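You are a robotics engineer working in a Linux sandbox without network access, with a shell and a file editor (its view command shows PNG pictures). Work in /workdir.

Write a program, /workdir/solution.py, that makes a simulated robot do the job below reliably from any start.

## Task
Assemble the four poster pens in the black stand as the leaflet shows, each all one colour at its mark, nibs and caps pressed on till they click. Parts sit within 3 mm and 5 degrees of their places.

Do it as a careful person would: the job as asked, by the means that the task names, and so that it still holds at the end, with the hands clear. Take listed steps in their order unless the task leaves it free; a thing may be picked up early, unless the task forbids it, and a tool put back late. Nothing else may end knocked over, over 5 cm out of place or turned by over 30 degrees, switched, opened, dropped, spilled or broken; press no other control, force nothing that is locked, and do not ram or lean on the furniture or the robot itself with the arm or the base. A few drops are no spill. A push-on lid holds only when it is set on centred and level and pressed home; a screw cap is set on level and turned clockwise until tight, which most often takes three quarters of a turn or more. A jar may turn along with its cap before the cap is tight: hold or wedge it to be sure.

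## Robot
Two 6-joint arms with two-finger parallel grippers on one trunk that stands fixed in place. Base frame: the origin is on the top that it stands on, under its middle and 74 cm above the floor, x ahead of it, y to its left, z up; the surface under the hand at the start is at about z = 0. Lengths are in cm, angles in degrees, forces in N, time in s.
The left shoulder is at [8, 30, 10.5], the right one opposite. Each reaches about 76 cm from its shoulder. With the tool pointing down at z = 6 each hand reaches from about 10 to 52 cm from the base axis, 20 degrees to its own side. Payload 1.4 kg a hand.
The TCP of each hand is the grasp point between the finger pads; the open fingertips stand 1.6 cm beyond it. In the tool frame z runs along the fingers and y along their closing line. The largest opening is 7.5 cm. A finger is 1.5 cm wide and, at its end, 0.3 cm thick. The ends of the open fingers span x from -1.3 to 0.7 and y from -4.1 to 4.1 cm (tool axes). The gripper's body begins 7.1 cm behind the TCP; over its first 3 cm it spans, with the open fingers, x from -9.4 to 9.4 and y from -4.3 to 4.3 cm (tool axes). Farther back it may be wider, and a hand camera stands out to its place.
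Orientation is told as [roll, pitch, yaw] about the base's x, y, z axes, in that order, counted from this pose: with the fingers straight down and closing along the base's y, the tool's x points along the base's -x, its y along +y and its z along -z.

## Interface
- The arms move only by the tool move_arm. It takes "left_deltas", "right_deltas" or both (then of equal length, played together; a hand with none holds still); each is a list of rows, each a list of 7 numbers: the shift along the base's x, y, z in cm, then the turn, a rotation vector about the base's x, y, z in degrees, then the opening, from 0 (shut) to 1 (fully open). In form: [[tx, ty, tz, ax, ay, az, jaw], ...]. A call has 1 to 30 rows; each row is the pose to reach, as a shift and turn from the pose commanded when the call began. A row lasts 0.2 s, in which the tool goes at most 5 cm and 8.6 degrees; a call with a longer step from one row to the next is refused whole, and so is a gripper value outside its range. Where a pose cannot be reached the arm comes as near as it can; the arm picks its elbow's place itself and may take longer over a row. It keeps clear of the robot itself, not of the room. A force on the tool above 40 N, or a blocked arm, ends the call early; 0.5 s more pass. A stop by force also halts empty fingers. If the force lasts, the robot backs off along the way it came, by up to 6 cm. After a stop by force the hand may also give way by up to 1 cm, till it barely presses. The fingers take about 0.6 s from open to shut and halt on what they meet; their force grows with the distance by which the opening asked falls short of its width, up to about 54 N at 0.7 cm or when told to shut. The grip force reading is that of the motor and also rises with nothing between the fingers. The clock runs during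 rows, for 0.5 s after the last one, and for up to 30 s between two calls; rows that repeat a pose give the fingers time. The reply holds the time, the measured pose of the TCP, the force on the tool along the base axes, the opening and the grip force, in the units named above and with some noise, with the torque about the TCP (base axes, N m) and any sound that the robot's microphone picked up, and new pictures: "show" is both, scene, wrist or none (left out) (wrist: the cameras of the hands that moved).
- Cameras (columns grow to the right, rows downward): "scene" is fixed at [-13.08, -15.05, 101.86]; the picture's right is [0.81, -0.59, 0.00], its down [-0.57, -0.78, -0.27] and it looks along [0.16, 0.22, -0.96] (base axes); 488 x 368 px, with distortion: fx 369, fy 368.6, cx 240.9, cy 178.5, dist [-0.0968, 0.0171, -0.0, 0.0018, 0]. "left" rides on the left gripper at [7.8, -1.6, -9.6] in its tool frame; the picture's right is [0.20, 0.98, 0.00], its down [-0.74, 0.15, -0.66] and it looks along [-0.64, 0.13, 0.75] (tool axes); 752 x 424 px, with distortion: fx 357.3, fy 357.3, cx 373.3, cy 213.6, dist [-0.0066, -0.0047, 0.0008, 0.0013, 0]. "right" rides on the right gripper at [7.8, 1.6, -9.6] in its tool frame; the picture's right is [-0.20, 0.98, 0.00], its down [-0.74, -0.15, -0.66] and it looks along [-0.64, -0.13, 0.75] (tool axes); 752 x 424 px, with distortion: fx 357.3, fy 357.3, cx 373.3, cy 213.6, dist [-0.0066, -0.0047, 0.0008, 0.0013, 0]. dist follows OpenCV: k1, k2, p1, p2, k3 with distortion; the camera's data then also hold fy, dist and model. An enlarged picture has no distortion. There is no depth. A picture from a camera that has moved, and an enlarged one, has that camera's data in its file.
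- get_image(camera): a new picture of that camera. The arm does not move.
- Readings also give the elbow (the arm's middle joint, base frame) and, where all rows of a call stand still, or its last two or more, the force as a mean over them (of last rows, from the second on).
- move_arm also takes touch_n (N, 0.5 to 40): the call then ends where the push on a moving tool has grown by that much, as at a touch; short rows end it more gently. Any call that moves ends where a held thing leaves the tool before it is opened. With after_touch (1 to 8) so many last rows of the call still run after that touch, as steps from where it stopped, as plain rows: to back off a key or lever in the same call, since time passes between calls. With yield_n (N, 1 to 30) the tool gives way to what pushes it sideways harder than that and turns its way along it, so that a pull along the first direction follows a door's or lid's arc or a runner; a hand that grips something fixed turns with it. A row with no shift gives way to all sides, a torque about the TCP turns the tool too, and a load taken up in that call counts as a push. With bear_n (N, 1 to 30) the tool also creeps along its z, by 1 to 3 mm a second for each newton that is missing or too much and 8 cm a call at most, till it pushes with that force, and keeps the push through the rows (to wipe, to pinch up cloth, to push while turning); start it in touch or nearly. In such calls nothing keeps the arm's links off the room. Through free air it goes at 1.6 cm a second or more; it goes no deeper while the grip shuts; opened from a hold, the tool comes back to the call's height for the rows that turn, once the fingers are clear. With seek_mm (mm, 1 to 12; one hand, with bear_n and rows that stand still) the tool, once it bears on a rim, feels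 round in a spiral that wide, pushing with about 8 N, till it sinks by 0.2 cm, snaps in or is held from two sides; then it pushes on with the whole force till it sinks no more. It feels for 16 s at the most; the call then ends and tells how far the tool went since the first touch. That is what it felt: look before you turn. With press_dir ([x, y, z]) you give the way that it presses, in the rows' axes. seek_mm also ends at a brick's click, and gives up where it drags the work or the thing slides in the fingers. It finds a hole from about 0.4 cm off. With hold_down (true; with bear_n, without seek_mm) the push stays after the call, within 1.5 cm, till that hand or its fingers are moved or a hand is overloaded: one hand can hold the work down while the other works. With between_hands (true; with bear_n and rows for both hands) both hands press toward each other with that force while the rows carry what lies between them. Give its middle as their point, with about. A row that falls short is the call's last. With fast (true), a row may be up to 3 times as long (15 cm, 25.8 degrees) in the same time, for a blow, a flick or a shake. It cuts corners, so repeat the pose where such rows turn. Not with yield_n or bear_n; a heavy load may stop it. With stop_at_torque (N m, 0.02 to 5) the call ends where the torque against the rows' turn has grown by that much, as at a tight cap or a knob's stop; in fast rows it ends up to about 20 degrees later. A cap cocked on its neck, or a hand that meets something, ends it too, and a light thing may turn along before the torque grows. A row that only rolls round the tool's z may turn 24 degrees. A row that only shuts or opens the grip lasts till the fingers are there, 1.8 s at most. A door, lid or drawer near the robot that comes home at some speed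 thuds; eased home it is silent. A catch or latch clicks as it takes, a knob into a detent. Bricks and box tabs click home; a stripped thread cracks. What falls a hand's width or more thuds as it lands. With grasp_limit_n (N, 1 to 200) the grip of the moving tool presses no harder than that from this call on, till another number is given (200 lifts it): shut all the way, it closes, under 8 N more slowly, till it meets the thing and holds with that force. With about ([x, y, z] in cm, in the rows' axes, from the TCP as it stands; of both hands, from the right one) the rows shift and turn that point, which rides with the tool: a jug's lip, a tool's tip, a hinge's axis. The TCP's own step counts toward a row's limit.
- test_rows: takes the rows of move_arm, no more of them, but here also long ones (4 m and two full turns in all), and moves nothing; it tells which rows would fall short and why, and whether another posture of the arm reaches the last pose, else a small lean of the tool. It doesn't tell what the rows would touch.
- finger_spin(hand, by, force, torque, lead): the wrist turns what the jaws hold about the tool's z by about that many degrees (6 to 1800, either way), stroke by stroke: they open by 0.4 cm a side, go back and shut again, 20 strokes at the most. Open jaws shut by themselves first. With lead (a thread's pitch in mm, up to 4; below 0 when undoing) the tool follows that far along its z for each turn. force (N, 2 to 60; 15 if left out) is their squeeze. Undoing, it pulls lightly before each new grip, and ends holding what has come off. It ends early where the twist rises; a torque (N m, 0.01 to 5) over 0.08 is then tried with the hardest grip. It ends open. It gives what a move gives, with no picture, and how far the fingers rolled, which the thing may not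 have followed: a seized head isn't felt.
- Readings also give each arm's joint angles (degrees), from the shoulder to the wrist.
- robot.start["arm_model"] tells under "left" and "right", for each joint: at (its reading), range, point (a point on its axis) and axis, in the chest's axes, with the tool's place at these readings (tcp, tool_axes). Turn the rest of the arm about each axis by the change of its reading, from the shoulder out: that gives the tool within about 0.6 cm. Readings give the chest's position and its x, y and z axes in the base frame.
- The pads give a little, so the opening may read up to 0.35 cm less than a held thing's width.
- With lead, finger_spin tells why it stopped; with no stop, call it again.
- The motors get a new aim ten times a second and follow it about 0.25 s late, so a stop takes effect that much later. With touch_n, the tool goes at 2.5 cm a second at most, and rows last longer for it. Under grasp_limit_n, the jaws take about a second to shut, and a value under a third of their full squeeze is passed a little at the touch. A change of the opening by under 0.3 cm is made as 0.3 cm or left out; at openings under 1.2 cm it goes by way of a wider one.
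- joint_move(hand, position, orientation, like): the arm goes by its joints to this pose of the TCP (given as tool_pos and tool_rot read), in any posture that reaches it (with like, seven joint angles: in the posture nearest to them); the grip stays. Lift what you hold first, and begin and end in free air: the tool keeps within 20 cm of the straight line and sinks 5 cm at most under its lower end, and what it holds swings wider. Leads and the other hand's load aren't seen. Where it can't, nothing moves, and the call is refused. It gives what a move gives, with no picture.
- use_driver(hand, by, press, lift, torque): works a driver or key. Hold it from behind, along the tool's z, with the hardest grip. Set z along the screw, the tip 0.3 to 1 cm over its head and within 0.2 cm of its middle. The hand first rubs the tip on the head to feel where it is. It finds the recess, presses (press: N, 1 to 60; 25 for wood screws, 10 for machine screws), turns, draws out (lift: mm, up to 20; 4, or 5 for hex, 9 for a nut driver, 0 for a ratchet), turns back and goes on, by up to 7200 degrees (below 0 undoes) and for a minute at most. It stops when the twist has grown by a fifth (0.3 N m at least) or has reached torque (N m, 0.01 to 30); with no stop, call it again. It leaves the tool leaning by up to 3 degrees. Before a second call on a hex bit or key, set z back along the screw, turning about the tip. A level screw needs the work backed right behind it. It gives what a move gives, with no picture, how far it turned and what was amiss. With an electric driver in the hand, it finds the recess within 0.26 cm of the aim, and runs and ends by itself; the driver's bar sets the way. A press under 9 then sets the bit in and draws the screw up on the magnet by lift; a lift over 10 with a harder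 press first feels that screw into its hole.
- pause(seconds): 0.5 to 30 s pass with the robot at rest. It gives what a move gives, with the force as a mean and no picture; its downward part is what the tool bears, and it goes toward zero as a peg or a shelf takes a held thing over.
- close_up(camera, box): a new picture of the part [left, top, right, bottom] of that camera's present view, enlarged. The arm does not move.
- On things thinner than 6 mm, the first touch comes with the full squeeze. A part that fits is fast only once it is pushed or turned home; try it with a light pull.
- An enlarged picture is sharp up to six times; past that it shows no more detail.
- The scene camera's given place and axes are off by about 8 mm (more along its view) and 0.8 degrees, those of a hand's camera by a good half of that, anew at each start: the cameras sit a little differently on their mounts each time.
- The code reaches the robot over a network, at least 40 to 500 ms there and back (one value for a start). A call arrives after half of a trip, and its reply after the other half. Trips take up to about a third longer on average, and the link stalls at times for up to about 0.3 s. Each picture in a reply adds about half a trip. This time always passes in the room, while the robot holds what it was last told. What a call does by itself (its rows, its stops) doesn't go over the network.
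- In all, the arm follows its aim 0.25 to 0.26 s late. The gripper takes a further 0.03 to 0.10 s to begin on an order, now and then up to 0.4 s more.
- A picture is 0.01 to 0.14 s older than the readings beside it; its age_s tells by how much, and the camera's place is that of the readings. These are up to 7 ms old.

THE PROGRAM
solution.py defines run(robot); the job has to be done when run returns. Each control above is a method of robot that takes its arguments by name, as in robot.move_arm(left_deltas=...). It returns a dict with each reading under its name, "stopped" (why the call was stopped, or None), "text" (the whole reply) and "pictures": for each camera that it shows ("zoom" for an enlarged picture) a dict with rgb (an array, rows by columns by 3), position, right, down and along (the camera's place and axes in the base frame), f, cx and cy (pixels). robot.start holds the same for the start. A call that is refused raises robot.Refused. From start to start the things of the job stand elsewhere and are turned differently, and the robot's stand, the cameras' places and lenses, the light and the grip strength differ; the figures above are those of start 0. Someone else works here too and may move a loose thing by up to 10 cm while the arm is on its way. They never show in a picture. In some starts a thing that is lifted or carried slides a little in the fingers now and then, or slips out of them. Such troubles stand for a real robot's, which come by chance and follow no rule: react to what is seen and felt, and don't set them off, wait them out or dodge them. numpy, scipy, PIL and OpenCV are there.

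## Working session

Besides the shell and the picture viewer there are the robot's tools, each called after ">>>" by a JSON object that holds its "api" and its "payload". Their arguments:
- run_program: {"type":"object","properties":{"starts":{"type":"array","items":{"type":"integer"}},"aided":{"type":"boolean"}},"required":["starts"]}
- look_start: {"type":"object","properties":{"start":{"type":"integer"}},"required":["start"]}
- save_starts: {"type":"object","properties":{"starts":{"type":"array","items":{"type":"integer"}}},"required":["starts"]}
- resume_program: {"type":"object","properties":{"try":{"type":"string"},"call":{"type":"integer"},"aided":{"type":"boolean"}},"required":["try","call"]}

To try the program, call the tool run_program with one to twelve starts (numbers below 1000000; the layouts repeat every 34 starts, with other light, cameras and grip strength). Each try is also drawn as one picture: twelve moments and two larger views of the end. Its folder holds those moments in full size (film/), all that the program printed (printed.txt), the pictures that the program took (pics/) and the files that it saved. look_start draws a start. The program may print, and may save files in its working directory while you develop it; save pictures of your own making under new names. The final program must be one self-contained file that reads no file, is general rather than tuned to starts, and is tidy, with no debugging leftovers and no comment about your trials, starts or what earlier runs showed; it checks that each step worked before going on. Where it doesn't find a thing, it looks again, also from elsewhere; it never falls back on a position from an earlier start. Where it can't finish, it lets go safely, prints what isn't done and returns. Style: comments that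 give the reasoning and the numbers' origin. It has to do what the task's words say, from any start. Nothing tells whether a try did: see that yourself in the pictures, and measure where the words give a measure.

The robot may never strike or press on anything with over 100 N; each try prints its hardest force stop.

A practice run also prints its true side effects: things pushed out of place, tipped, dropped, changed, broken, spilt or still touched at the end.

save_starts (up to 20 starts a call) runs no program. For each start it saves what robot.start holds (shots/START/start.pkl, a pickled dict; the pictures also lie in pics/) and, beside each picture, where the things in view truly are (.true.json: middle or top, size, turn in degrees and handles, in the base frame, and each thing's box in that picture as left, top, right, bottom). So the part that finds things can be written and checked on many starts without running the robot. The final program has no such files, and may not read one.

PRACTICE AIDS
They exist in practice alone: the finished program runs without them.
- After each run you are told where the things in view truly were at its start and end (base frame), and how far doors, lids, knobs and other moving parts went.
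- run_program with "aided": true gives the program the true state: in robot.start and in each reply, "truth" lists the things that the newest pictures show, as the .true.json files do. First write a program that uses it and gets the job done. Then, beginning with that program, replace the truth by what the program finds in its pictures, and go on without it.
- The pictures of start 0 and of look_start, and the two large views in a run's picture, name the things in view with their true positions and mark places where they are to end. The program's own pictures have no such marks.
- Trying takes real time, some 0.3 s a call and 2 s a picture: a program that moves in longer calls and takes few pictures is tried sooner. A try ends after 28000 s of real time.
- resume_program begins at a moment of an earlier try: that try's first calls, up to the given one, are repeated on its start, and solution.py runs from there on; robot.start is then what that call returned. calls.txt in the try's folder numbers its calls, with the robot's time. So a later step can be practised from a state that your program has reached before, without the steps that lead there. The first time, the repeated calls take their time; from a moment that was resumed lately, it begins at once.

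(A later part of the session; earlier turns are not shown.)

```bash
cd /workdir && ls -la src dev && wc -l src/*.py dev/*.py && cat src/10_geom.py src/20_space.py
```

```text
dev:
total 64
drwxr-xr-x  2 agent agent 4096 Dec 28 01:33 .
drwxr-xr-x 10 agent agent 4096 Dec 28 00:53 ..
-rw-r--r--  1 agent agent 3248 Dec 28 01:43 ana.py
-rw-r--r--  1 agent agent 4521 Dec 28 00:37 base.py
-rw-r--r--  1 agent agent  119 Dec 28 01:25 blob.py
-rw-r--r--  1 agent agent 1190 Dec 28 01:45 common.py
-rw-r--r--  1 agent agent 1301 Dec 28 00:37 e1.py
-rw-r--r--  1 agent agent 1833 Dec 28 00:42 e2.py
-rw-r--r--  1 agent agent 1894 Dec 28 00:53 e3.py
-rw-r--r--  1 agent agent  733 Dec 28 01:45 e4.py
-rw-r--r--  1 agent agent 1864 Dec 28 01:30 e5.py
-rw-r--r--  1 agent agent  671 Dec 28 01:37 e6.py
-rw-r--r--  1 agent agent  616 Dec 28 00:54 fake.py
-rwxr-xr-x  1 agent agent  106 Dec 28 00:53 mk.sh
-rw-r--r--  1 agent agent 2930 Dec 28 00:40 off.py

src:
total 100
drwxr-xr-x  2 agent agent  4096 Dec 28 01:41 .
drwxr-xr-x 10 agent agent  4096 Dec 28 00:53 ..
-rw-r--r--  1 agent agent  6234 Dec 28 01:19 10_geom.py
-rw-r--r--  1 agent agent  8256 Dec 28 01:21 20_space.py
-rw-r--r--  1 agent agent  9435 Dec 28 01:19 30_view.py
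-rw-r--r--  1 agent agent  8408 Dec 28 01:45 35_colour.py
-rw-r--r--  1 agent agent  3245 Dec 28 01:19 40_arm.py
-rw-r--r--  1 agent agent  5331 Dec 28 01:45 45_calib.py
-rw-r--r--  1 agent agent  6698 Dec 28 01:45 50_parts.py
-rw-r--r--  1 agent agent 11469 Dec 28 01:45 55_find.py
-rw-r--r--  1 agent agent 13533 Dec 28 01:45 60_cell.py
  156 src/10_geom.py
  168 src/20_space.py
  188 src/30_view.py
  171 src/35_colour.py
   72 src/40_arm.py
  100 src/45_calib.py
  107 src/50_parts.py
  191 src/55_find.py
  239 src/60_cell.py
   51 dev/ana.py
   79 dev/base.py
    2 dev/blob.py
   16 dev/common.py
   25 dev/e1.py
   34 dev/e2.py
   31 dev/e3.py
   10 dev/e4.py
   29 dev/e5.py
    8 dev/e6.py
   12 dev/fake.py
   53 dev/off.py
 1742 total
import itertools

import cv2
import numpy as np
from scipy.optimize import least_squares
from scipy.spatial.transform import Rotation

# ------------------------------------------------------------------------------------------------
# Poses (4 x 4 matrices; cm and degrees throughout)
# ------------------------------------------------------------------------------------------------

X, Y, Z = np.eye(3)


def pose(rotation=np.eye(3), place=(0, 0, 0)):
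    rotation, place = np.asarray(rotation, float), np.asarray(place, float)
    out = np.zeros(np.broadcast_shapes(rotation.shape[:-2], place.shape[:-1]) + (4, 4))
    out[..., :3, :3], out[..., :3, 3], out[..., 3, 3] = rotation, place, 1
    return out


def shift(place):
    return pose(place=place)


def turn(axis, degrees):
    """Pose(s) turned about the coordinate axis 0, 1 or 2."""
    angle = np.radians(degrees)
    out = np.zeros(np.shape(angle) + (4, 4)) + np.eye(4)
    i, j = (axis + 1) % 3, (axis + 2) % 3
    out[..., i, i] = out[..., j, j] = np.cos(angle)
    out[..., j, i], out[..., i, j] = np.sin(angle), -np.sin(angle)
    return out


def inverse(a):
    return np.linalg.inv(a)


def carry(a, points):
    """Points (n x 3) taken through the pose(s) a."""
    return np.asarray(points, float) @ np.swapaxes(a[..., :3, :3], -1, -2) + a[..., None, :3, 3]


def twist(six):
    """The pose of a shift and a rotation vector."""
    six = np.asarray(six, float)
    return pose(Rotation.from_rotvec(six[..., 3:], degrees=True).as_matrix(), six[..., :3])


def untwist(a):
    return np.concatenate([a[..., :3, 3], Rotation.from_matrix(a[..., :3, :3]).as_rotvec(degrees=True)], -1)


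def step_between(a, b):
    """Shift and turn, both in base axes, that lead from pose a to pose b."""
    return untwist(pose(b[..., :3, :3] @ np.swapaxes(a[..., :3, :3], -1, -2), b[..., :3, 3] - a[..., :3, 3]))


def stepped(a, six):
    """The pose a after such a shift and turn."""
    move = twist(six)
    return pose(move[..., :3, :3] @ a[..., :3, :3], a[..., :3, 3] + move[..., :3, 3])


def length(v):
    return np.linalg.norm(v, axis=-1)


def unit(v):
    return v / np.maximum(length(v), 1e-12)[..., None]


def angle_between(u, v):
    return np.degrees(np.arccos(np.clip((unit(u) * unit(v)).sum(-1), -1, 1)))


def along(axis, place):
    """A pose at place whose z is the given axis and whose y is level."""
    axis = unit(np.asarray(axis, float))
    heading = np.degrees(np.arctan2(axis[..., 1], axis[..., 0]))
    return shift(place) @ turn(2, heading) @ turn(1, angle_between(axis, Z))


def grid(*axes):
    return np.stack(np.meshgrid(*axes, indexing="ij"), -1).reshape(-1, len(axes)).astype(float)


# ------------------------------------------------------------------------------------------------
# The arms' kinematics. Lengths and ranges are those of robot.start["arm_model"], with the joints
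# counted alike for both arms: heading, shoulder, elbow, wrist pitch, wrist side tilt, roll.
# ------------------------------------------------------------------------------------------------

SIDES = {"left": 1, "right": -1}
FINGERS_DOWN = pose(np.diag([-1.0, 1.0, -1.0]))
UPPER_ARM, FOREARM, WRIST = 26.4, np.hypot(24.5, 6.0), 7.4
FOREARM_BEND = np.degrees(np.arctan2(6.0, 24.5))
WRIST_TO_TCP = np.array([4.4, 0, 16.63])
# The wrist's side tilt stays 10 degrees short of its range, where it is singular; the heading keeps
# the arms off what is behind the robot.
JOINT_RANGE = np.array([[-125, 125], [-60, 100], [25, 175], [-88, 88], [-78, 78], [-118, 118]], float)
# Servo stiffness in N cm per degree: 80 and 10 N m/rad, measured by pressing on the table.
STIFFNESS = np.radians([8000, 8000, 8000, 1000, 1000, 1000])
# What the links bend beyond the reading, in degrees per N cm, measured with the hand cameras.
GIVE = np.array([3, 3, 3, 35, 40, 40]) * 1e-4


def links(side, q):
    """The frames after each of the six joints, and the tool's frame."""
    q = np.asarray(q, float)
    heading = shift([6, 30 * SIDES[side], 10.5]) @ turn(2, q[..., 0])
    shoulder = heading @ shift([2, 0, 0]) @ turn(1, q[..., 1])
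    elbow = shoulder @ shift([0, 0, UPPER_ARM]) @ turn(1, q[..., 2] - FOREARM_BEND)
    pitch = elbow @ shift([0, 0, FOREARM]) @ turn(1, q[..., 3] + FOREARM_BEND - 180)
    tilt = pitch @ shift([0, 0, -WRIST]) @ turn(0, q[..., 4])
    roll = tilt @ turn(2, q[..., 5])
    return heading, shoulder, elbow, pitch, tilt, roll, roll @ FINGERS_DOWN @ shift(WRIST_TO_TCP)


def forward(side, q):
    return links(side, q)[-1]


def backward(side, tool):
    """Joint angles for the tool pose(s); NaN where it is out of reach."""
    wrist = tool[..., :3, 3] - tool[..., :3, :3] @ WRIST_TO_TCP - [6, 30 * SIDES[side], 10.5]
    heading = np.degrees(np.arctan2(wrist[..., 1], wrist[..., 0]))
    m = turn(2, -heading) @ tool @ FINGERS_DOWN
    pitch = np.arctan2(m[..., 0, 2], m[..., 2, 2]) + np.pi
    out = np.hypot(wrist[..., 0], wrist[..., 1]) - 2 - WRIST * np.sin(pitch)
    up = wrist[..., 2] - WRIST * np.cos(pitch)
    cosine = (out**2 + up**2 - UPPER_ARM**2 - FOREARM**2) / (2 * UPPER_ARM * FOREARM)
    bend = np.arccos(np.where(abs(cosine) < 1, cosine, np.nan))
    shoulder = np.arctan2(out, up) - np.arctan2(FOREARM * np.sin(bend), UPPER_ARM + FOREARM * np.cos(bend))
    elbow = bend + np.radians(FOREARM_BEND)
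    angles = [np.radians(heading), shoulder, elbow, pitch - shoulder - elbow,
              -np.arcsin(np.clip(m[..., 1, 2], -1, 1)), np.arctan2(m[..., 1, 0], m[..., 1, 1])]
    return np.degrees(np.stack(angles, -1))


def joint_room(q):
    """Degrees left to the nearest end of a joint's range."""
    return np.nan_to_num(np.minimum(q - JOINT_RANGE[:, 0], JOINT_RANGE[:, 1] - q), nan=-99).min(-1)


def torques(frames, point, force):
    """The joint torques (N cm) with which the arm exerts this force at this point."""
    return np.stack([(f[..., :3, axis] * np.cross(point - f[..., :3, 3], force)).sum(-1)
                     for f, axis in zip(frames, (2, 1, 1, 1, 0, 2))], -1)


def sag(q):
    """How far the joints give under the hand's weight (about 12 N, 6 cm past the wrist), unread."""
    frames = links("left", q)
    return -GIVE * torques(frames, carry(frames[5], [[0, 0, -6]])[..., 0, :], 12 * Z)


# ------------------------------------------------------------------------------------------------
# Clearance and path planning. The arm is a cloud of balls (x, y, z, radius); the room is boxes and
# rods with a signed distance. The hand's shape was measured in pictures of it from the side.
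# ------------------------------------------------------------------------------------------------

FINGER_FRONT = 0.6  # tool x of the fingers' straight edge, on the camera's side
FINGER_Z = np.array([1.6, 1.45, 1.0, 0.0, -1.0, -1.5, -2.0, -3.0, -4.0, -5.0, -5.3, -6.2])
FINGER_BACK = np.array([-0.65, -0.8, -1.2, -2.05, -3.0, -3.45, -3.9, -4.95, -6.3, -8.7, -9.5, -9.5])
FINGER_THICK = np.array([0.2, 0.29, 0.38, 0.55, 0.72, 0.88, 1.09, 1.5, 1.91, 2.32, 2.45, 2.45])
FULL_OPENING = 7.5


def finger_at(z):
    """Back edge and thickness of a finger at the tool's z."""
    return np.interp(-z, -FINGER_Z, FINGER_BACK), np.interp(-z, -FINGER_Z, FINGER_THICK)


def ball_chain(start, end, radius, count):
    return np.c_[np.linspace(start, end, count), np.full(count, radius)]


def hand_balls(side, opening):
    balls = []
    for z in (1.6, 1.0, 0.3, -0.5, -1.4, -2.3, -3.2, -4.2, -5.2, -6.2):
        back, thick = finger_at(z)
        across = np.linspace(back, FINGER_FRONT, int((FINGER_FRONT - back) / (0.9 if z > -2 else 1.6)) + 2)
        depths = (0, thick) if z > -4.5 else (thick,)
        balls += [(x, s * (opening / 2 + d), z, 0) for x in across for s in (-1, 1) for d in depths]
    rail = np.c_[grid([-8.3, -6.3, -4.4, -2.5, -0.8], [-3.3, -1.1, 1.1, 3.3], [-7.3]), np.full(20, 1.2)]
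    camera = np.array([8.7, -1.8 * SIDES[side], -10.8])
    return np.vstack([balls, rail, ball_chain([-4.4, 0, -10], [-4.4, 0, -19], 3.1, 5),
                      ball_chain([-8, 0, -9.5], [-8, 0, -10], 2.0, 1),
                      ball_chain([-1, 0, -12.4], camera, 0.9, 7), ball_chain(camera, camera, 2.0, 1)])


LINK_BALLS = {1: ball_chain([0, 0, 13], [0, 0, UPPER_ARM], 3.6, 5),
              2: np.vstack([ball_chain([-4, 0, 0], [0, 0, FOREARM], 3.6, 8), [[-1, 0, 0, 5.5]]]),
              3: np.array([[6.5, 0, -WRIST, 3.6], [3, 0, -3, 3.6]])}


def arm_balls(frames, hand):
    """Centres and radii of all balls of an arm; those of the hand come first."""
    sets = [(frames[-1], hand)] + [(frames[k], balls) for k, balls in LINK_BALLS.items()]
    return (np.concatenate([carry(frame, balls[:, :3]) for frame, balls in sets], -2),
            np.concatenate([balls[:, 3] for _, balls in sets]))


class Box:
    def __init__(self, middle, size, margin=0.0):
        self.pose, self.into, self.half, self.margin = middle, inverse(middle), np.asarray(size) / 2, margin
        self.middle, self.span = middle[:3, 3], length(self.half) + margin

    def distance(self, points):
        out = abs(points @ self.into[:3, :3].T + self.into[:3, 3]) - self.half
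        return length(np.maximum(out, 0)) + np.minimum(out.max(-1), 0) - self.margin


class Rod:
    """A cylinder with flat ends."""

    def __init__(self, start, end, radius):
        start, end = np.asarray(start, float), np.asarray(end, float)
        self.middle, self.axis, self.half = (start + end) / 2, unit(end - start), length(end - start) / 2
        self.radius, self.span = radius, np.hypot(self.half, radius)

    def distance(self, points):
        offset = points - self.middle
        lengthwise = offset @ self.axis
        across = np.sqrt(np.maximum((offset**2).sum(-1) - lengthwise**2, 0)) - self.radius
        beyond = abs(lengthwise) - self.half
        return np.hypot(np.maximum(across, 0), np.maximum(beyond, 0)) + np.minimum(np.maximum(across, beyond), 0)


def robot_body():
    """The mast, which leans back, and the arms' feet."""
    solids = [Rod([0, 0, 0], [0, 0, 9], 5.0), Rod([0, 0, 8], [-22, 0, 85], 3.2)]
    for y in (30, -30):
        solids += [Box(shift([5.6, y, 0.2]), (8, 20.5, 0.6)), Rod([6, y, 0], [6, y, 14], 4.6)]
    return solids


class Space:
    """Clearance of one arm, with a given opening and load, among fixed solids."""

    FAR = 3.0  # more clearance than this is of no interest

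    def __init__(self, arm, opening, solids, load=np.zeros((0, 4))):
        self.arm, self.solids = arm, solids
        self.hand = np.vstack([hand_balls(arm.side, opening), load])

    def clearance(self, q, table=True):
        q = np.atleast_2d(q)
        room = np.full(len(q), -9.0)
        valid = np.flatnonzero(joint_room(q) > 0)
        for first in range(0, len(valid), 200):
            chunk = valid[first:first + 200]
            room[chunk] = self._clearance(q[chunk], table)
        return room

    def _clearance(self, q, table):
        frames = self.arm.true_links(q)
        centres, radii = arm_balls(frames, self.hand)
        centres = centres.astype(np.float32)
        gaps = centres[..., 2] - radii
        if not table:  # the fingertips may come down to the table; the rest keeps its distance
            gaps[:, :len(self.hand)][:, self.hand[:, 2] > 0] = self.FAR
        low, high = (centres - radii[:, None]).min(1), (centres + radii[:, None]).max(1)
        hand_low, hand_high = centres[:, :len(self.hand)].min(1) - 3.1, centres[:, :len(self.hand)].max(1) + 3.1
        room = np.minimum(gaps.min(1), self.FAR)
        for solid in self.solids:
            for part, (a, b) in ((slice(len(self.hand)), (hand_low, hand_high)),
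                                 (slice(len(self.hand), None), (low, high))):
                near = length(solid.middle - np.clip(solid.middle, a, b)) < solid.span + room
                if near.any():
                    gap = (solid.distance(centres[near, part]) - radii[part]).min(1)
                    room[near] = np.minimum(room[near], gap)
        # The hand against its own upper arm.
        upper = carry(inverse(frames[1]), centres[:, :len(self.hand)])
        own = Rod([0, 0, 0], [0, 0, UPPER_ARM], 4.2).distance(upper) - radii[:len(self.hand)]
        return np.minimum(room, own.min(1))

    def sweep(self, a, b):
        """Joint poses from a to b, about a centimetre of the hand's travel apart."""
        travel = length((b - a) * [0.7, 0.7, 0.6, 0.45, 0.35, 0.22])
        return np.linspace(a, b, int(travel) + 2)

    def path(self, start, goal, random):
        """Way points from start to goal by two random trees, or None."""
        ends = np.array([start, goal])
        end_room = self.clearance(ends)

        def free(a, b):
            # 1.5 cm covers the arm's lag at speed; near a tight end, that end's clearance has to do.
            q = self.sweep(a, b)
            apart = abs(q[:, None] - ends).max(-1)
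            need = np.minimum(1.5, (end_room - 0.1 + 0.08 * np.maximum(apart - 2, 0)).min(1))
            return all((self.clearance(q[k::4]) >= need[k::4]).all() for k in range(min(4, len(q))))

        def branch(tree, k):
            return [] if k < 0 else branch(tree, tree[k][1]) + [tree[k][0]]

        way = [start, goal] if free(start, goal) else None
        trees = [[(start, -1)], [(goal, -1)]]
        for count in range(0 if way else 500):
            mine, other = trees[count % 2], trees[1 - count % 2]
            # Most ways lead over the things, so the samples lean towards a raised, bent-back arm.
            aim = ends[count % 2] + random.uniform(0, 1) * (ends[1 - count % 2] - ends[count % 2])
            aim = aim + ([0, -6, -14, -14, 0, 0] + random.normal(size=6) * 12) * random.uniform(0.3, 1.5 + count / 100)
            aim = np.clip(aim, JOINT_RANGE[:, 0] + 2, JOINT_RANGE[:, 1] - 2)
            k = int(np.argmin([length(node - aim) for node, _ in mine]))
            aim = mine[k][0] + (aim - mine[k][0]) * min(1, random.uniform(10, 60) / length(aim - mine[k][0]))
            if not free(mine[k][0], aim):
                continue
            mine.append((aim, k))
            j = int(np.argmin([length(node - aim) for node, _ in other]))
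            if free(aim, other[j][0]):
                way = branch(mine, len(mine) - 1) + branch(other, j)[::-1]
                way = way[::-1] if count % 2 else way
                break
        k = 0
        while way and k < len(way) - 2:
            if free(way[k], way[k + 2]):
                del way[k + 1]
            else:
                k += 1
        return way
```

```bash
cd /workdir && cat src/30_view.py src/35_colour.py src/40_arm.py
```

```text
# ------------------------------------------------------------------------------------------------
# Pictures, and fitting a known shape to their edges
# ------------------------------------------------------------------------------------------------

GAMMA = 1.8
COLOURS = ("red", "yellow", "green", "blue")


def nominal_mount(side):
    """The hand camera in the tool frame, as the robot's description gives it."""
    s = SIDES[side]
    axes = np.array([[0.203 * s, 0.979, 0], [-0.739, 0.153 * s, -0.657], [-0.643, 0.133 * s, 0.754]]).T
    return pose(Rotation.from_matrix(axes).as_matrix(), [7.82, -1.63 * s, -9.62])


class Lens:
    def __init__(self, picture):
        self.f = np.array([picture["f"], picture.get("fy", picture["f"])])
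        self.centre = np.array([picture["cx"], picture["cy"]])
        self.dist = np.asarray(picture.get("dist", np.zeros(5)), float)
        self.size = np.array(picture["rgb"].shape[1::-1])

    def pixels(self, points):
        """Where points of the camera's frame appear; far outside if they are behind it."""
        xy = np.clip(points[..., :2] / np.maximum(points[..., 2:], 1e-3), -1.6, 1.6)
        if self.dist.any():
            k1, k2, p1, p2, k3 = self.dist
            r2, cross = (xy**2).sum(-1, keepdims=True), 2 * xy[..., :1] * xy[..., 1:]
            xy = xy * (1 + r2 * (k1 + r2 * (k2 + r2 * k3))) + cross * [p1, p2] + (r2 + 2 * xy**2) * [p2, p1]
        return xy * self.f + self.centre

    def inside(self, px, border=2):
        return ((px >= border) & (px <= self.size - 1 - border)).all(-1)


def behind_hand(points, eye, opening, margin=0.12):
    """Which points of the tool frame the fingers or the rail hide from the camera at eye."""
    z = np.r_[np.linspace(1.6 + margin, -3, 24), -3.5, -4, -4.6, -5.3, -6.2]
    back, thick = finger_at(z)
    depth = np.maximum(points[..., 2:] - eye[2], 1e-6)
    share = (z - eye[2]) / depth
    x = eye[0] + share * (points[..., :1] - eye[0])
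    y = abs(eye[1] + share * (points[..., 1:2] - eye[1])) - opening / 2
    solid = (x < FINGER_FRONT + margin) & (x > back - margin) & (y > -margin) & (y < thick + margin)
    solid[..., -1] |= (x[..., -1] < FINGER_FRONT - 2.6) & (y[..., -1] < 2.6)
    return (solid & (share < 1)).any(-1) | (points[..., 2] < -6)


class View(Lens):
    """A hand camera's picture with the arm's readings, placed by the arm's calibration."""

    def __init__(self, picture, arm):
        super().__init__(picture)
        self.arm, self.q, self.opening = arm, arm.q.copy(), arm.opening
        self.rgb, self.white = picture["rgb"], arm.white
        self.zoom = self.f[0] / arm.lens.f[0]
        self._smooth = self._light = self._shares = None
        self.place()

    def place(self):
        self.tool = self.arm.true_tool(self.q)
        self.camera = self.tool @ self.arm.mount

    @property
    def smooth(self):
        if self._smooth is None:
            self._smooth = cv2.GaussianBlur(self.rgb.astype(np.float32), (0, 0), 0.8)
        return self._smooth

    @property
    def light(self):
        """The picture in linear light, where blur spreads an edge evenly to both sides."""
        if self._light is None:
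            self._light = cv2.GaussianBlur(np.float32(np.arange(256) ** GAMMA)[self.rgb], (0, 0), 0.8)
        return self._light

    def project(self, points):
        into = inverse(self.camera)
        return self.pixels(points @ into[:3, :3].T + into[:3, 3])

    def sees(self, points, solids=(), margin=0.12):
        """Which points are in the picture and hidden neither by the hand nor by these solids."""
        into = inverse(self.tool)
        seen = self.inside(self.project(points))
        seen &= ~behind_hand(points @ into[:3, :3].T + into[:3, 3], self.arm.mount[:3, 3], self.opening, margin)
        return seen & ~in_shadow(points, self.camera[:3, 3], solids, margin)


def in_shadow(points, eye, solids, margin):
    """Which points have one of the solids between them and the eye (by marching along the rays)."""
    flat = points.reshape(-1, 3)
    hidden = np.zeros(len(flat), bool)
    way, far = unit(eye - flat), length(eye - flat)
    for solid in solids:
        closest = np.clip(((solid.middle - flat) * way).sum(-1), 0, far)
        near = np.flatnonzero(~hidden & (length(flat + way * closest[:, None] - solid.middle) < solid.span + margin))
        gone = np.maximum(closest[near] - solid.span, 3 * margin + 0.1)
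        for _ in range(24):
            if not len(near):
                break
            gap = solid.distance(flat[near] + way[near] * gone[:, None])
            hidden[near[gap < margin]] = True
            gone = gone + np.maximum(gap, 0.15)
            on = (gap >= margin) & (gone < np.minimum(far[near], closest[near] + solid.span))
            near, gone = near[on], gone[on]
    return hidden.reshape(points.shape[:-1])


def sample(image, px):
    """The image at sub-pixel places (any shape of n x m x 2, or n x 2)."""
    flat = px.reshape(-1, 2).astype(np.float32)
    padded = np.resize(flat, (len(flat) // 1000 + 1, 1000, 2))
    values = cv2.remap(image, padded, None, cv2.INTER_LINEAR, borderMode=cv2.BORDER_REPLICATE)
    return values.reshape((-1,) + image.shape[2:])[:len(flat)].reshape(px.shape[:-1] + image.shape[2:])


def find_edges(view, px, normal, reach, suits=None):
    """The best edge across each outline point: its offset in pixels and its weight (0 to 1).

    suits(inner, outer) rates the colours on the two sides of a candidate."""
    half = int(np.ceil(reach)) + 4
    offsets = np.arange(-half, half + 0.1, 0.5)
    places = px[:, None] + normal[:, None] * offsets[:, None]
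    lengthwise = normal[:, None, ::-1] * [1.5, -1.5]
    light = sum(sample(view.light, places + k * lengthwise) for k in (-1, 0, 1)) / 3
    profile = light ** (1 / GAMMA)
    slope = length(profile[:, 2:] - profile[:, :-2])[:, 4:-4]
    offsets, inner, outer = offsets[5:-5], profile[:, :-10], profile[:, 10:]
    # Contrast counts against the brightness, so that edges in the shade are found too.
    contrast = slope / (8 + 0.06 * length(profile[:, 5:-5]))
    merit = contrast / (contrast + 0.5) * (1 if suits is None else suits(inner, outer))
    peak = (slope >= np.roll(slope, 1, 1)) & (slope >= np.roll(slope, -1, 1)) & (abs(offsets) <= reach)
    best = np.argmax(merit * peak * np.exp(-0.5 * (offsets / reach) ** 2), 1)
    rows = np.arange(len(px))
    close = abs(offsets - offsets[best, None]) <= 2.5
    rise = (light[:, 2:] - light[:, :-2])[:, 4:-4]
    slope = (rise * unit(rise[rows, best, None])).sum(-1) * close
    share = np.maximum(slope - 0.6 * slope.max(1, keepdims=True), 0) + 1e-9 * close
    weight = (merit * peak)[rows, best]
    return (share * offsets).sum(1) / share.sum(1), np.clip((weight - 0.12) / 0.45, 0, 1)


class Fit:
    """A fitted pose, its covariance (in its own axes) and the share of its outline that was found."""

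    def __init__(self, at, covariance, found, count):
        self.pose, self.covariance, self.found, self.count = at, covariance, found, count


def fit_outline(views, outline, start, spread, reach, prior=None):
    """Moves a pose till the outline lies on the pictures' edges.

    outline(view, pose) gives the visible edge points, their tangents and outward directions (all
    in the shape's frame), and a colour test. spread is how far (cm and degrees, own axes) the pose
    may be from prior; reach is how far the edges may be at first, in cm."""
    at, prior = start, start if prior is None else prior
    stiffness = np.diag(1 / np.asarray(spread, float) ** 2)
    information, found, count = stiffness, 0.0, 0
    for shrink in (1, 1, 0.6, 0.35, 0.2, 0.1, 0):
        rows, misses, weights, windows = [], [], [], []
        for view in views:
            points, tangents, outward, suits = outline(view, at)
            if not len(points):
                continue
            into = inverse(view.camera) @ at
            px = view.pixels(carry(into, points))
            normal = unit(view.pixels(carry(into, points + 0.01 * tangents)) - px)[:, ::-1] * [1, -1]
            normal *= np.sign(((view.pixels(carry(into, points + 0.01 * outward)) - px) * normal).sum(1))[:, None]
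            window = np.clip(shrink * reach * view.f[0] / np.median(carry(into, points)[:, 2]), 2.0, 45)
            miss, weight = find_edges(view, px, normal, window, suits)
            nudged = view.pixels(carry(into @ twist(0.001 * np.eye(6)), points))
            rows.append((((nudged - px) * normal).sum(-1) / 0.001).T)
            misses.append(miss), weights.append(weight), windows.append(np.full(len(px), window))
        if not rows:
            break
        rows, misses, weights, windows = map(np.concatenate, (rows, misses, weights, windows))
        drift, move = untwist(inverse(prior) @ at), np.zeros(6)
        for scale in (1, 0.5, 0.3, 0.25, 0.25):
            left = misses - rows @ move
            # Neighbouring edge points share their errors, so each counts as if good to 1.5 pixels.
            trust = weights / (1 + (left / (scale * windows + 0.2)) ** 2) ** 2 / 1.5**2
            information = (rows.T * trust) @ rows + stiffness
            move = np.linalg.solve(information, (rows.T * trust) @ misses - stiffness @ drift)
        at = at @ twist(move)
        found, count = np.mean((abs(misses - rows @ move) < 1.2) & (weights > 0.15)), len(misses)
    return Fit(at, np.linalg.inv(information), found, count)


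# Hue (degrees), its tolerance and the least saturation of the four colours once the light's cast is
# taken out. Yellow needs the most saturation, to tell it from the wooden racks (hue 30, 0.2 to 0.5).
HUES = np.float32([0, 50, 130, 220])
HUE_TOLERANCE = np.float32([17, 14, 28, 24])
LEAST_SATURATION = np.float32([0.42, 0.52, 0.33, 0.33])


def ramp(value, low, high):
    return np.clip((value - low) / (high - low), 0, 1)


def white_of(rgb):
    """The light's colour: the table and the leaflet are grey and fill most of any picture."""
    pixels = rgb[::6, ::6].reshape(-1, 3).astype(float)
    top, low = pixels.max(1), pixels.min(1)
    grey = (top > 70) & (top < 245) & (low > 0.62 * top)
    return np.median(pixels[grey] / top[grey, None], 0) if grey.sum() > 300 else None


def hsv_of(rgb, white):
    balanced = np.asarray(rgb, np.float32) / np.float32(white) / 255
    return cv2.cvtColor(balanced.reshape(1, -1, 3), cv2.COLOR_RGB2HSV).reshape(balanced.shape)


def colour_shares(rgb, white):
    """How well each pixel matches each of the four colours (last axis, 0 to 1)."""
    hsv = hsv_of(rgb, white)
    off_hue = abs((hsv[..., :1] - HUES + 180) % 360 - 180) / HUE_TOLERANCE
    return (ramp(off_hue, 1.25, 0.75) * ramp(hsv[..., 1:2] - LEAST_SATURATION, -0.08, 0.08)
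            * ramp(hsv[..., 2:] * hsv[..., 1:2], 0.035, 0.08)).astype(np.float32)


def shares_of(view):
    if view._shares is None:
        view._shares = colour_shares(view.smooth, view.white)
    return view._shares


def brighter_outside(inner, outer):
    return ramp(outer.sum(-1) / (inner.sum(-1) + 1), 1.0, 1.25)


def finger_outline(view, _at=None):
    """The fingers' outer edges and tips, in the tool frame."""
    z = np.r_[np.linspace(1.4, 0, 12), np.linspace(-0.25, -4.8, 22)]
    points, tangents, outward = [], [], []
    for s in (-1, 1):
        edge, next_edge = (np.c_[np.full(len(z), FINGER_FRONT), s * (view.opening / 2 + finger_at(at)[1]), at]
                           for at in (z, z - 0.01))
        points += [edge, [[FINGER_FRONT - 0.08, s * (view.opening / 2 + y), 1.58] for y in (0.08, 0.11, 0.14, 0.17)]]
        tangents += [unit(next_edge - edge), [Y] * 4]
        outward += [[s * Y] * len(z), [Z] * 4]
    return np.vstack(points), np.vstack(tangents), np.vstack(outward), brighter_outside


def find_mount(views):
    """Where the camera sits on the hand (it is up to 1.3 cm off), from the fingers in its pictures."""
    shifts = grid(*[np.arange(-1.56, 1.6, 0.12)] * 3)
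    score = np.zeros(len(shifts))
    for view in views:
        points, tangents, outward, _ = finger_outline(view)
        into = inverse(view.arm.mount)
        px = view.pixels(carry(into, points))
        normal = unit(view.pixels(carry(into, points + 0.01 * tangents)) - px)[:, ::-1] * [1, -1]
        normal *= np.sign(((view.pixels(carry(into, points + 0.01 * outward)) - px) * normal).sum(1))[:, None]
        light = cv2.GaussianBlur(np.log(view.smooth.max(-1) + 20), (0, 0), 1.8 * view.zoom)
        slopes = np.dstack(np.gradient(light)[::-1]) * view.zoom
        moved = view.pixels(carry(into, points + shifts[:, None]))
        score += (np.clip((sample(slopes, moved) * normal).sum(-1), -0.04, 0.06) * view.inside(moved)).mean(1)
    tool = views[0].tool
    fit = fit_outline(views, finger_outline, tool @ shift(shifts[score.argmax()]), [0.5] * 3 + [0.3] * 3, 0.15, tool)
    return inverse(fit.pose) @ views[0].camera, fit.found


# ------------------------------------------------------------------------------------------------
# The stand. Its frame lies on the table under its middle, x along the row, the marks towards -y.
# The measures come from enlarged pictures of it.
# ------------------------------------------------------------------------------------------------

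STAND_SIZE = np.array([19.95, 7.16, 3.7])
SLOT_X = np.array([-7.5, -2.5, 2.5, 7.5])
HOLE_Y, HOLE_RADIUS = 0.41, 0.945
MARK_Y, MARK_SIZE, MARK_TOP = -2.19, np.array([2.783, 1.79]), 3.85


def rectangle(middle, size, count):
    """Points along a level rectangle's sides, with tangents and outward directions."""
    outward = np.repeat([X, Y, -X, -Y], count, 0)
    tangents = np.cross(Z, outward)
    lengthwise = np.tile(np.linspace(-0.88, 0.88, count), 4)[:, None]
    return middle + (outward + lengthwise * tangents) * np.r_[np.asarray(size) / 2, 0], tangents, outward


def circle(middle, radius, count):
    angles = 2 * np.pi * np.arange(count) / count
    outward = np.c_[np.cos(angles), np.sin(angles), np.zeros(count)]
    return middle + radius * outward, np.cross(Z, outward), outward


def stand_outline(solids=()):
    """solids: what may hide parts of the stand, in its frame."""

    def outline(view, at):
        eye = carry(inverse(at), view.camera[None, :3, 3])[0]
        pieces, kinds = [], []
        for colour, x in enumerate(SLOT_X):
            pieces += [rectangle([x, MARK_Y, MARK_TOP], MARK_SIZE, 9), circle([x, HOLE_Y, STAND_SIZE[2]], HOLE_RADIUS, 24)]
            kinds += [colour] * 36 + [-1] * 24
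        points, tangents, outward = rectangle([0, 0, STAND_SIZE[2]], STAND_SIZE[:2], 24)
        points[((eye - points) * outward).sum(1) > 0, 2] = 0
        pieces.append((points, tangents, outward))
        points, tangents, outward = (np.vstack(part) for part in zip(*pieces))
        seen = view.sees(carry(at, points)) & ~in_shadow(points, eye, solids, 0.25)
        kinds = np.array(kinds + [-1] * 96)[seen]

        def suits(inner, outer):
            rows = np.arange(len(kinds))
            own = colour_shares(inner, view.white)[rows, :, kinds] * ramp(inner.max(-1) / (outer.max(-1) + 1), 1, 1.3)
            return np.where(kinds[:, None] >= 0, own, brighter_outside(inner, outer))

        return points[seen], tangents[seen], outward[seen], suits

    return outline


def blobs(view, least=25):
    """For each colour, the middles and areas of its patches in the picture."""
    found = []
    for colour in range(4):
        _, _, stats, middles = cv2.connectedComponentsWithStats((shares_of(view)[..., colour] > 0.5).astype(np.uint8))
        big = [k for k in np.argsort(-stats[:, 4]) if k and stats[k, 4] >= least][:12]
        found.append(middles[big])
    return found


def on_plane(view, px, height):
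    """The points at this height that lie behind these pixels (the slight distortion is ignored)."""
    rays = np.c_[(px - view.centre) / view.f, np.ones(len(px))] @ view.camera[:3, :3].T
    eye = view.camera[:3, 3]
    return eye + rays * ((height - eye[2]) / np.minimum(rays[:, 2], -1e-3))[:, None]


def find_stand(view):
    """Looks for the stand anywhere in a picture, even before the arm is calibrated."""
    spots = [on_plane(view, px, MARK_TOP) for px in blobs(view)]
    on_mark = np.vstack([grid([x - 0.9, x, x + 0.9], [MARK_Y - 0.4, MARK_Y + 0.4], [0]) for x in SLOT_X])
    black = np.vstack([grid([-5, 0, 5], [MARK_Y, HOLE_Y, 2.4], [0]), grid(SLOT_X, [HOLE_Y, 2.4], [0])])
    grey = np.median(view.smooth.max(-1))
    best, best_score = None, 0.6
    for i, j in itertools.combinations(range(4), 2):
        for a, b in itertools.product(spots[i], spots[j]):
            # An arm that is 2 cm off in height makes things look up to a fifth larger or smaller.
            scale = length(b - a) / (SLOT_X[j] - SLOT_X[i])
            if not 0.78 < scale < 1.3:
                continue
            heading = turn(2, np.degrees(np.arctan2(*(b - a)[1::-1])))
            places = carry(shift(a) @ heading, scale * (np.vstack([on_mark, black]) - [SLOT_X[i], MARK_Y, 0]))
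            seen, px = view.sees(places), view.project(places)
            match = sample(shares_of(view), px[:24])[np.arange(24), np.repeat(range(4), 6)] * seen[:24]
            dark = ramp(sample(view.smooth, px[24:]).max(-1) / grey, 1.0, 0.8)[seen[24:]]
            score = match.sum() / max(seen[:24].sum(), 20) * dark.sum() / max(len(dark), 8)
            if score > best_score:
                # Undo the scale by sliding the stand along the line of sight.
                eye, middle = view.camera[:3, 3], carry(shift(a) @ heading, [[-scale * SLOT_X[i], -scale * MARK_Y, 0]])[0]
                best, best_score = shift(eye + (middle - eye) / scale - MARK_TOP * Z) @ heading, score
    if best is None:
        return None
    fit = fit_outline([view], stand_outline(), best, [1.5] * 3 + [5] * 3, 0.7)
    return fit if fit.found > 0.5 and fit.count > 120 else None


# ------------------------------------------------------------------------------------------------
# One arm: its readings, its calibration and its moves
# ------------------------------------------------------------------------------------------------

class Arm:
    def __init__(self, robot, side):
        self.robot, self.side = robot, side
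        self.lens = Lens(robot.start["pictures"][side])
        self.white = np.ones(3)
        self.mount = self.finger_mount = nominal_mount(side)
        self.errors, self.base = np.zeros(6), np.eye(4)
        self.read(robot.start)
        self.command, self.jaw = self.q.copy(), self.opening

    def read(self, reply):
        turned = Rotation.from_euler("xyz", reply[self.side + "_tool_rot"], degrees=True).as_matrix()
        self.q = backward(self.side, pose(turned, reply[self.side + "_tool_pos"]) @ FINGERS_DOWN)
        self.opening = reply[self.side + "_gripper_width"]
        self.reply = reply

    def true_links(self, q):
        return [self.base @ frame for frame in links(self.side, q + self.errors + sag(q))]

    def true_tool(self, q):
        return self.base @ forward(self.side, q + self.errors + sag(q))

    def joints_for(self, tool):
        q = backward(self.side, inverse(self.base) @ tool) - self.errors
        return q - sag(q - sag(q))

    @property
    def tool(self):
        return self.true_tool(self.q)

    def play(self, rows, jaw=None, **options):
        """Commands these joint poses, one every 0.2 s."""
        self.jaw = self.jaw if jaw is None else jaw
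        for first in range(0, len(rows), 30):
            chunk = np.array(rows[first:first + 30])
            steps = step_between(forward(self.side, self.command), forward(self.side, chunk))
            deltas = np.c_[steps, np.full(len(chunk), np.clip(self.jaw / FULL_OPENING, 0, 1))].tolist()
            reply = self.robot.move_arm(**{self.side + "_deltas": deltas}, **options)
            self.read(reply)
            self.command = chunk[-1]
            if reply["stopped"] or "out of reach" in reply["text"]:
                print([l for l in reply["text"].split("\n") if "reach" in l], reply["stopped"], chunk[-1])
                self.command = self.q.copy()
                return False
        return True

    def follow(self, way, speed=2.5):
        rows = []
        for a, b in zip(way, way[1:]):
            q = np.linspace(a, b, 20)
            steps = step_between(forward(self.side, q[:-1]), forward(self.side, q[1:]))
            count = int(19 * max(length(steps[:, :3]).max() / speed, length(steps[:, 3:]).max() / (2.8 * speed))) + 1
            rows += list(np.linspace(a, b, count + 1)[1:])
        return self.play(rows + rows[-1:])

    def look(self):
        picture = self.robot.get_image(camera=self.side)["pictures"][self.side]
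        white = white_of(picture["rgb"])
        self.white = self.white if white is None else white
        return View(picture, self)

    def zoom(self, px, times):
        half = self.lens.size / 2 / times
        middle = np.clip(px, half, self.lens.size - half)
        box = [int(v) for v in np.r_[middle - half, middle + half]]
        return View(self.robot.close_up(camera=self.side, box=box)["pictures"]["zoom"], self)
```

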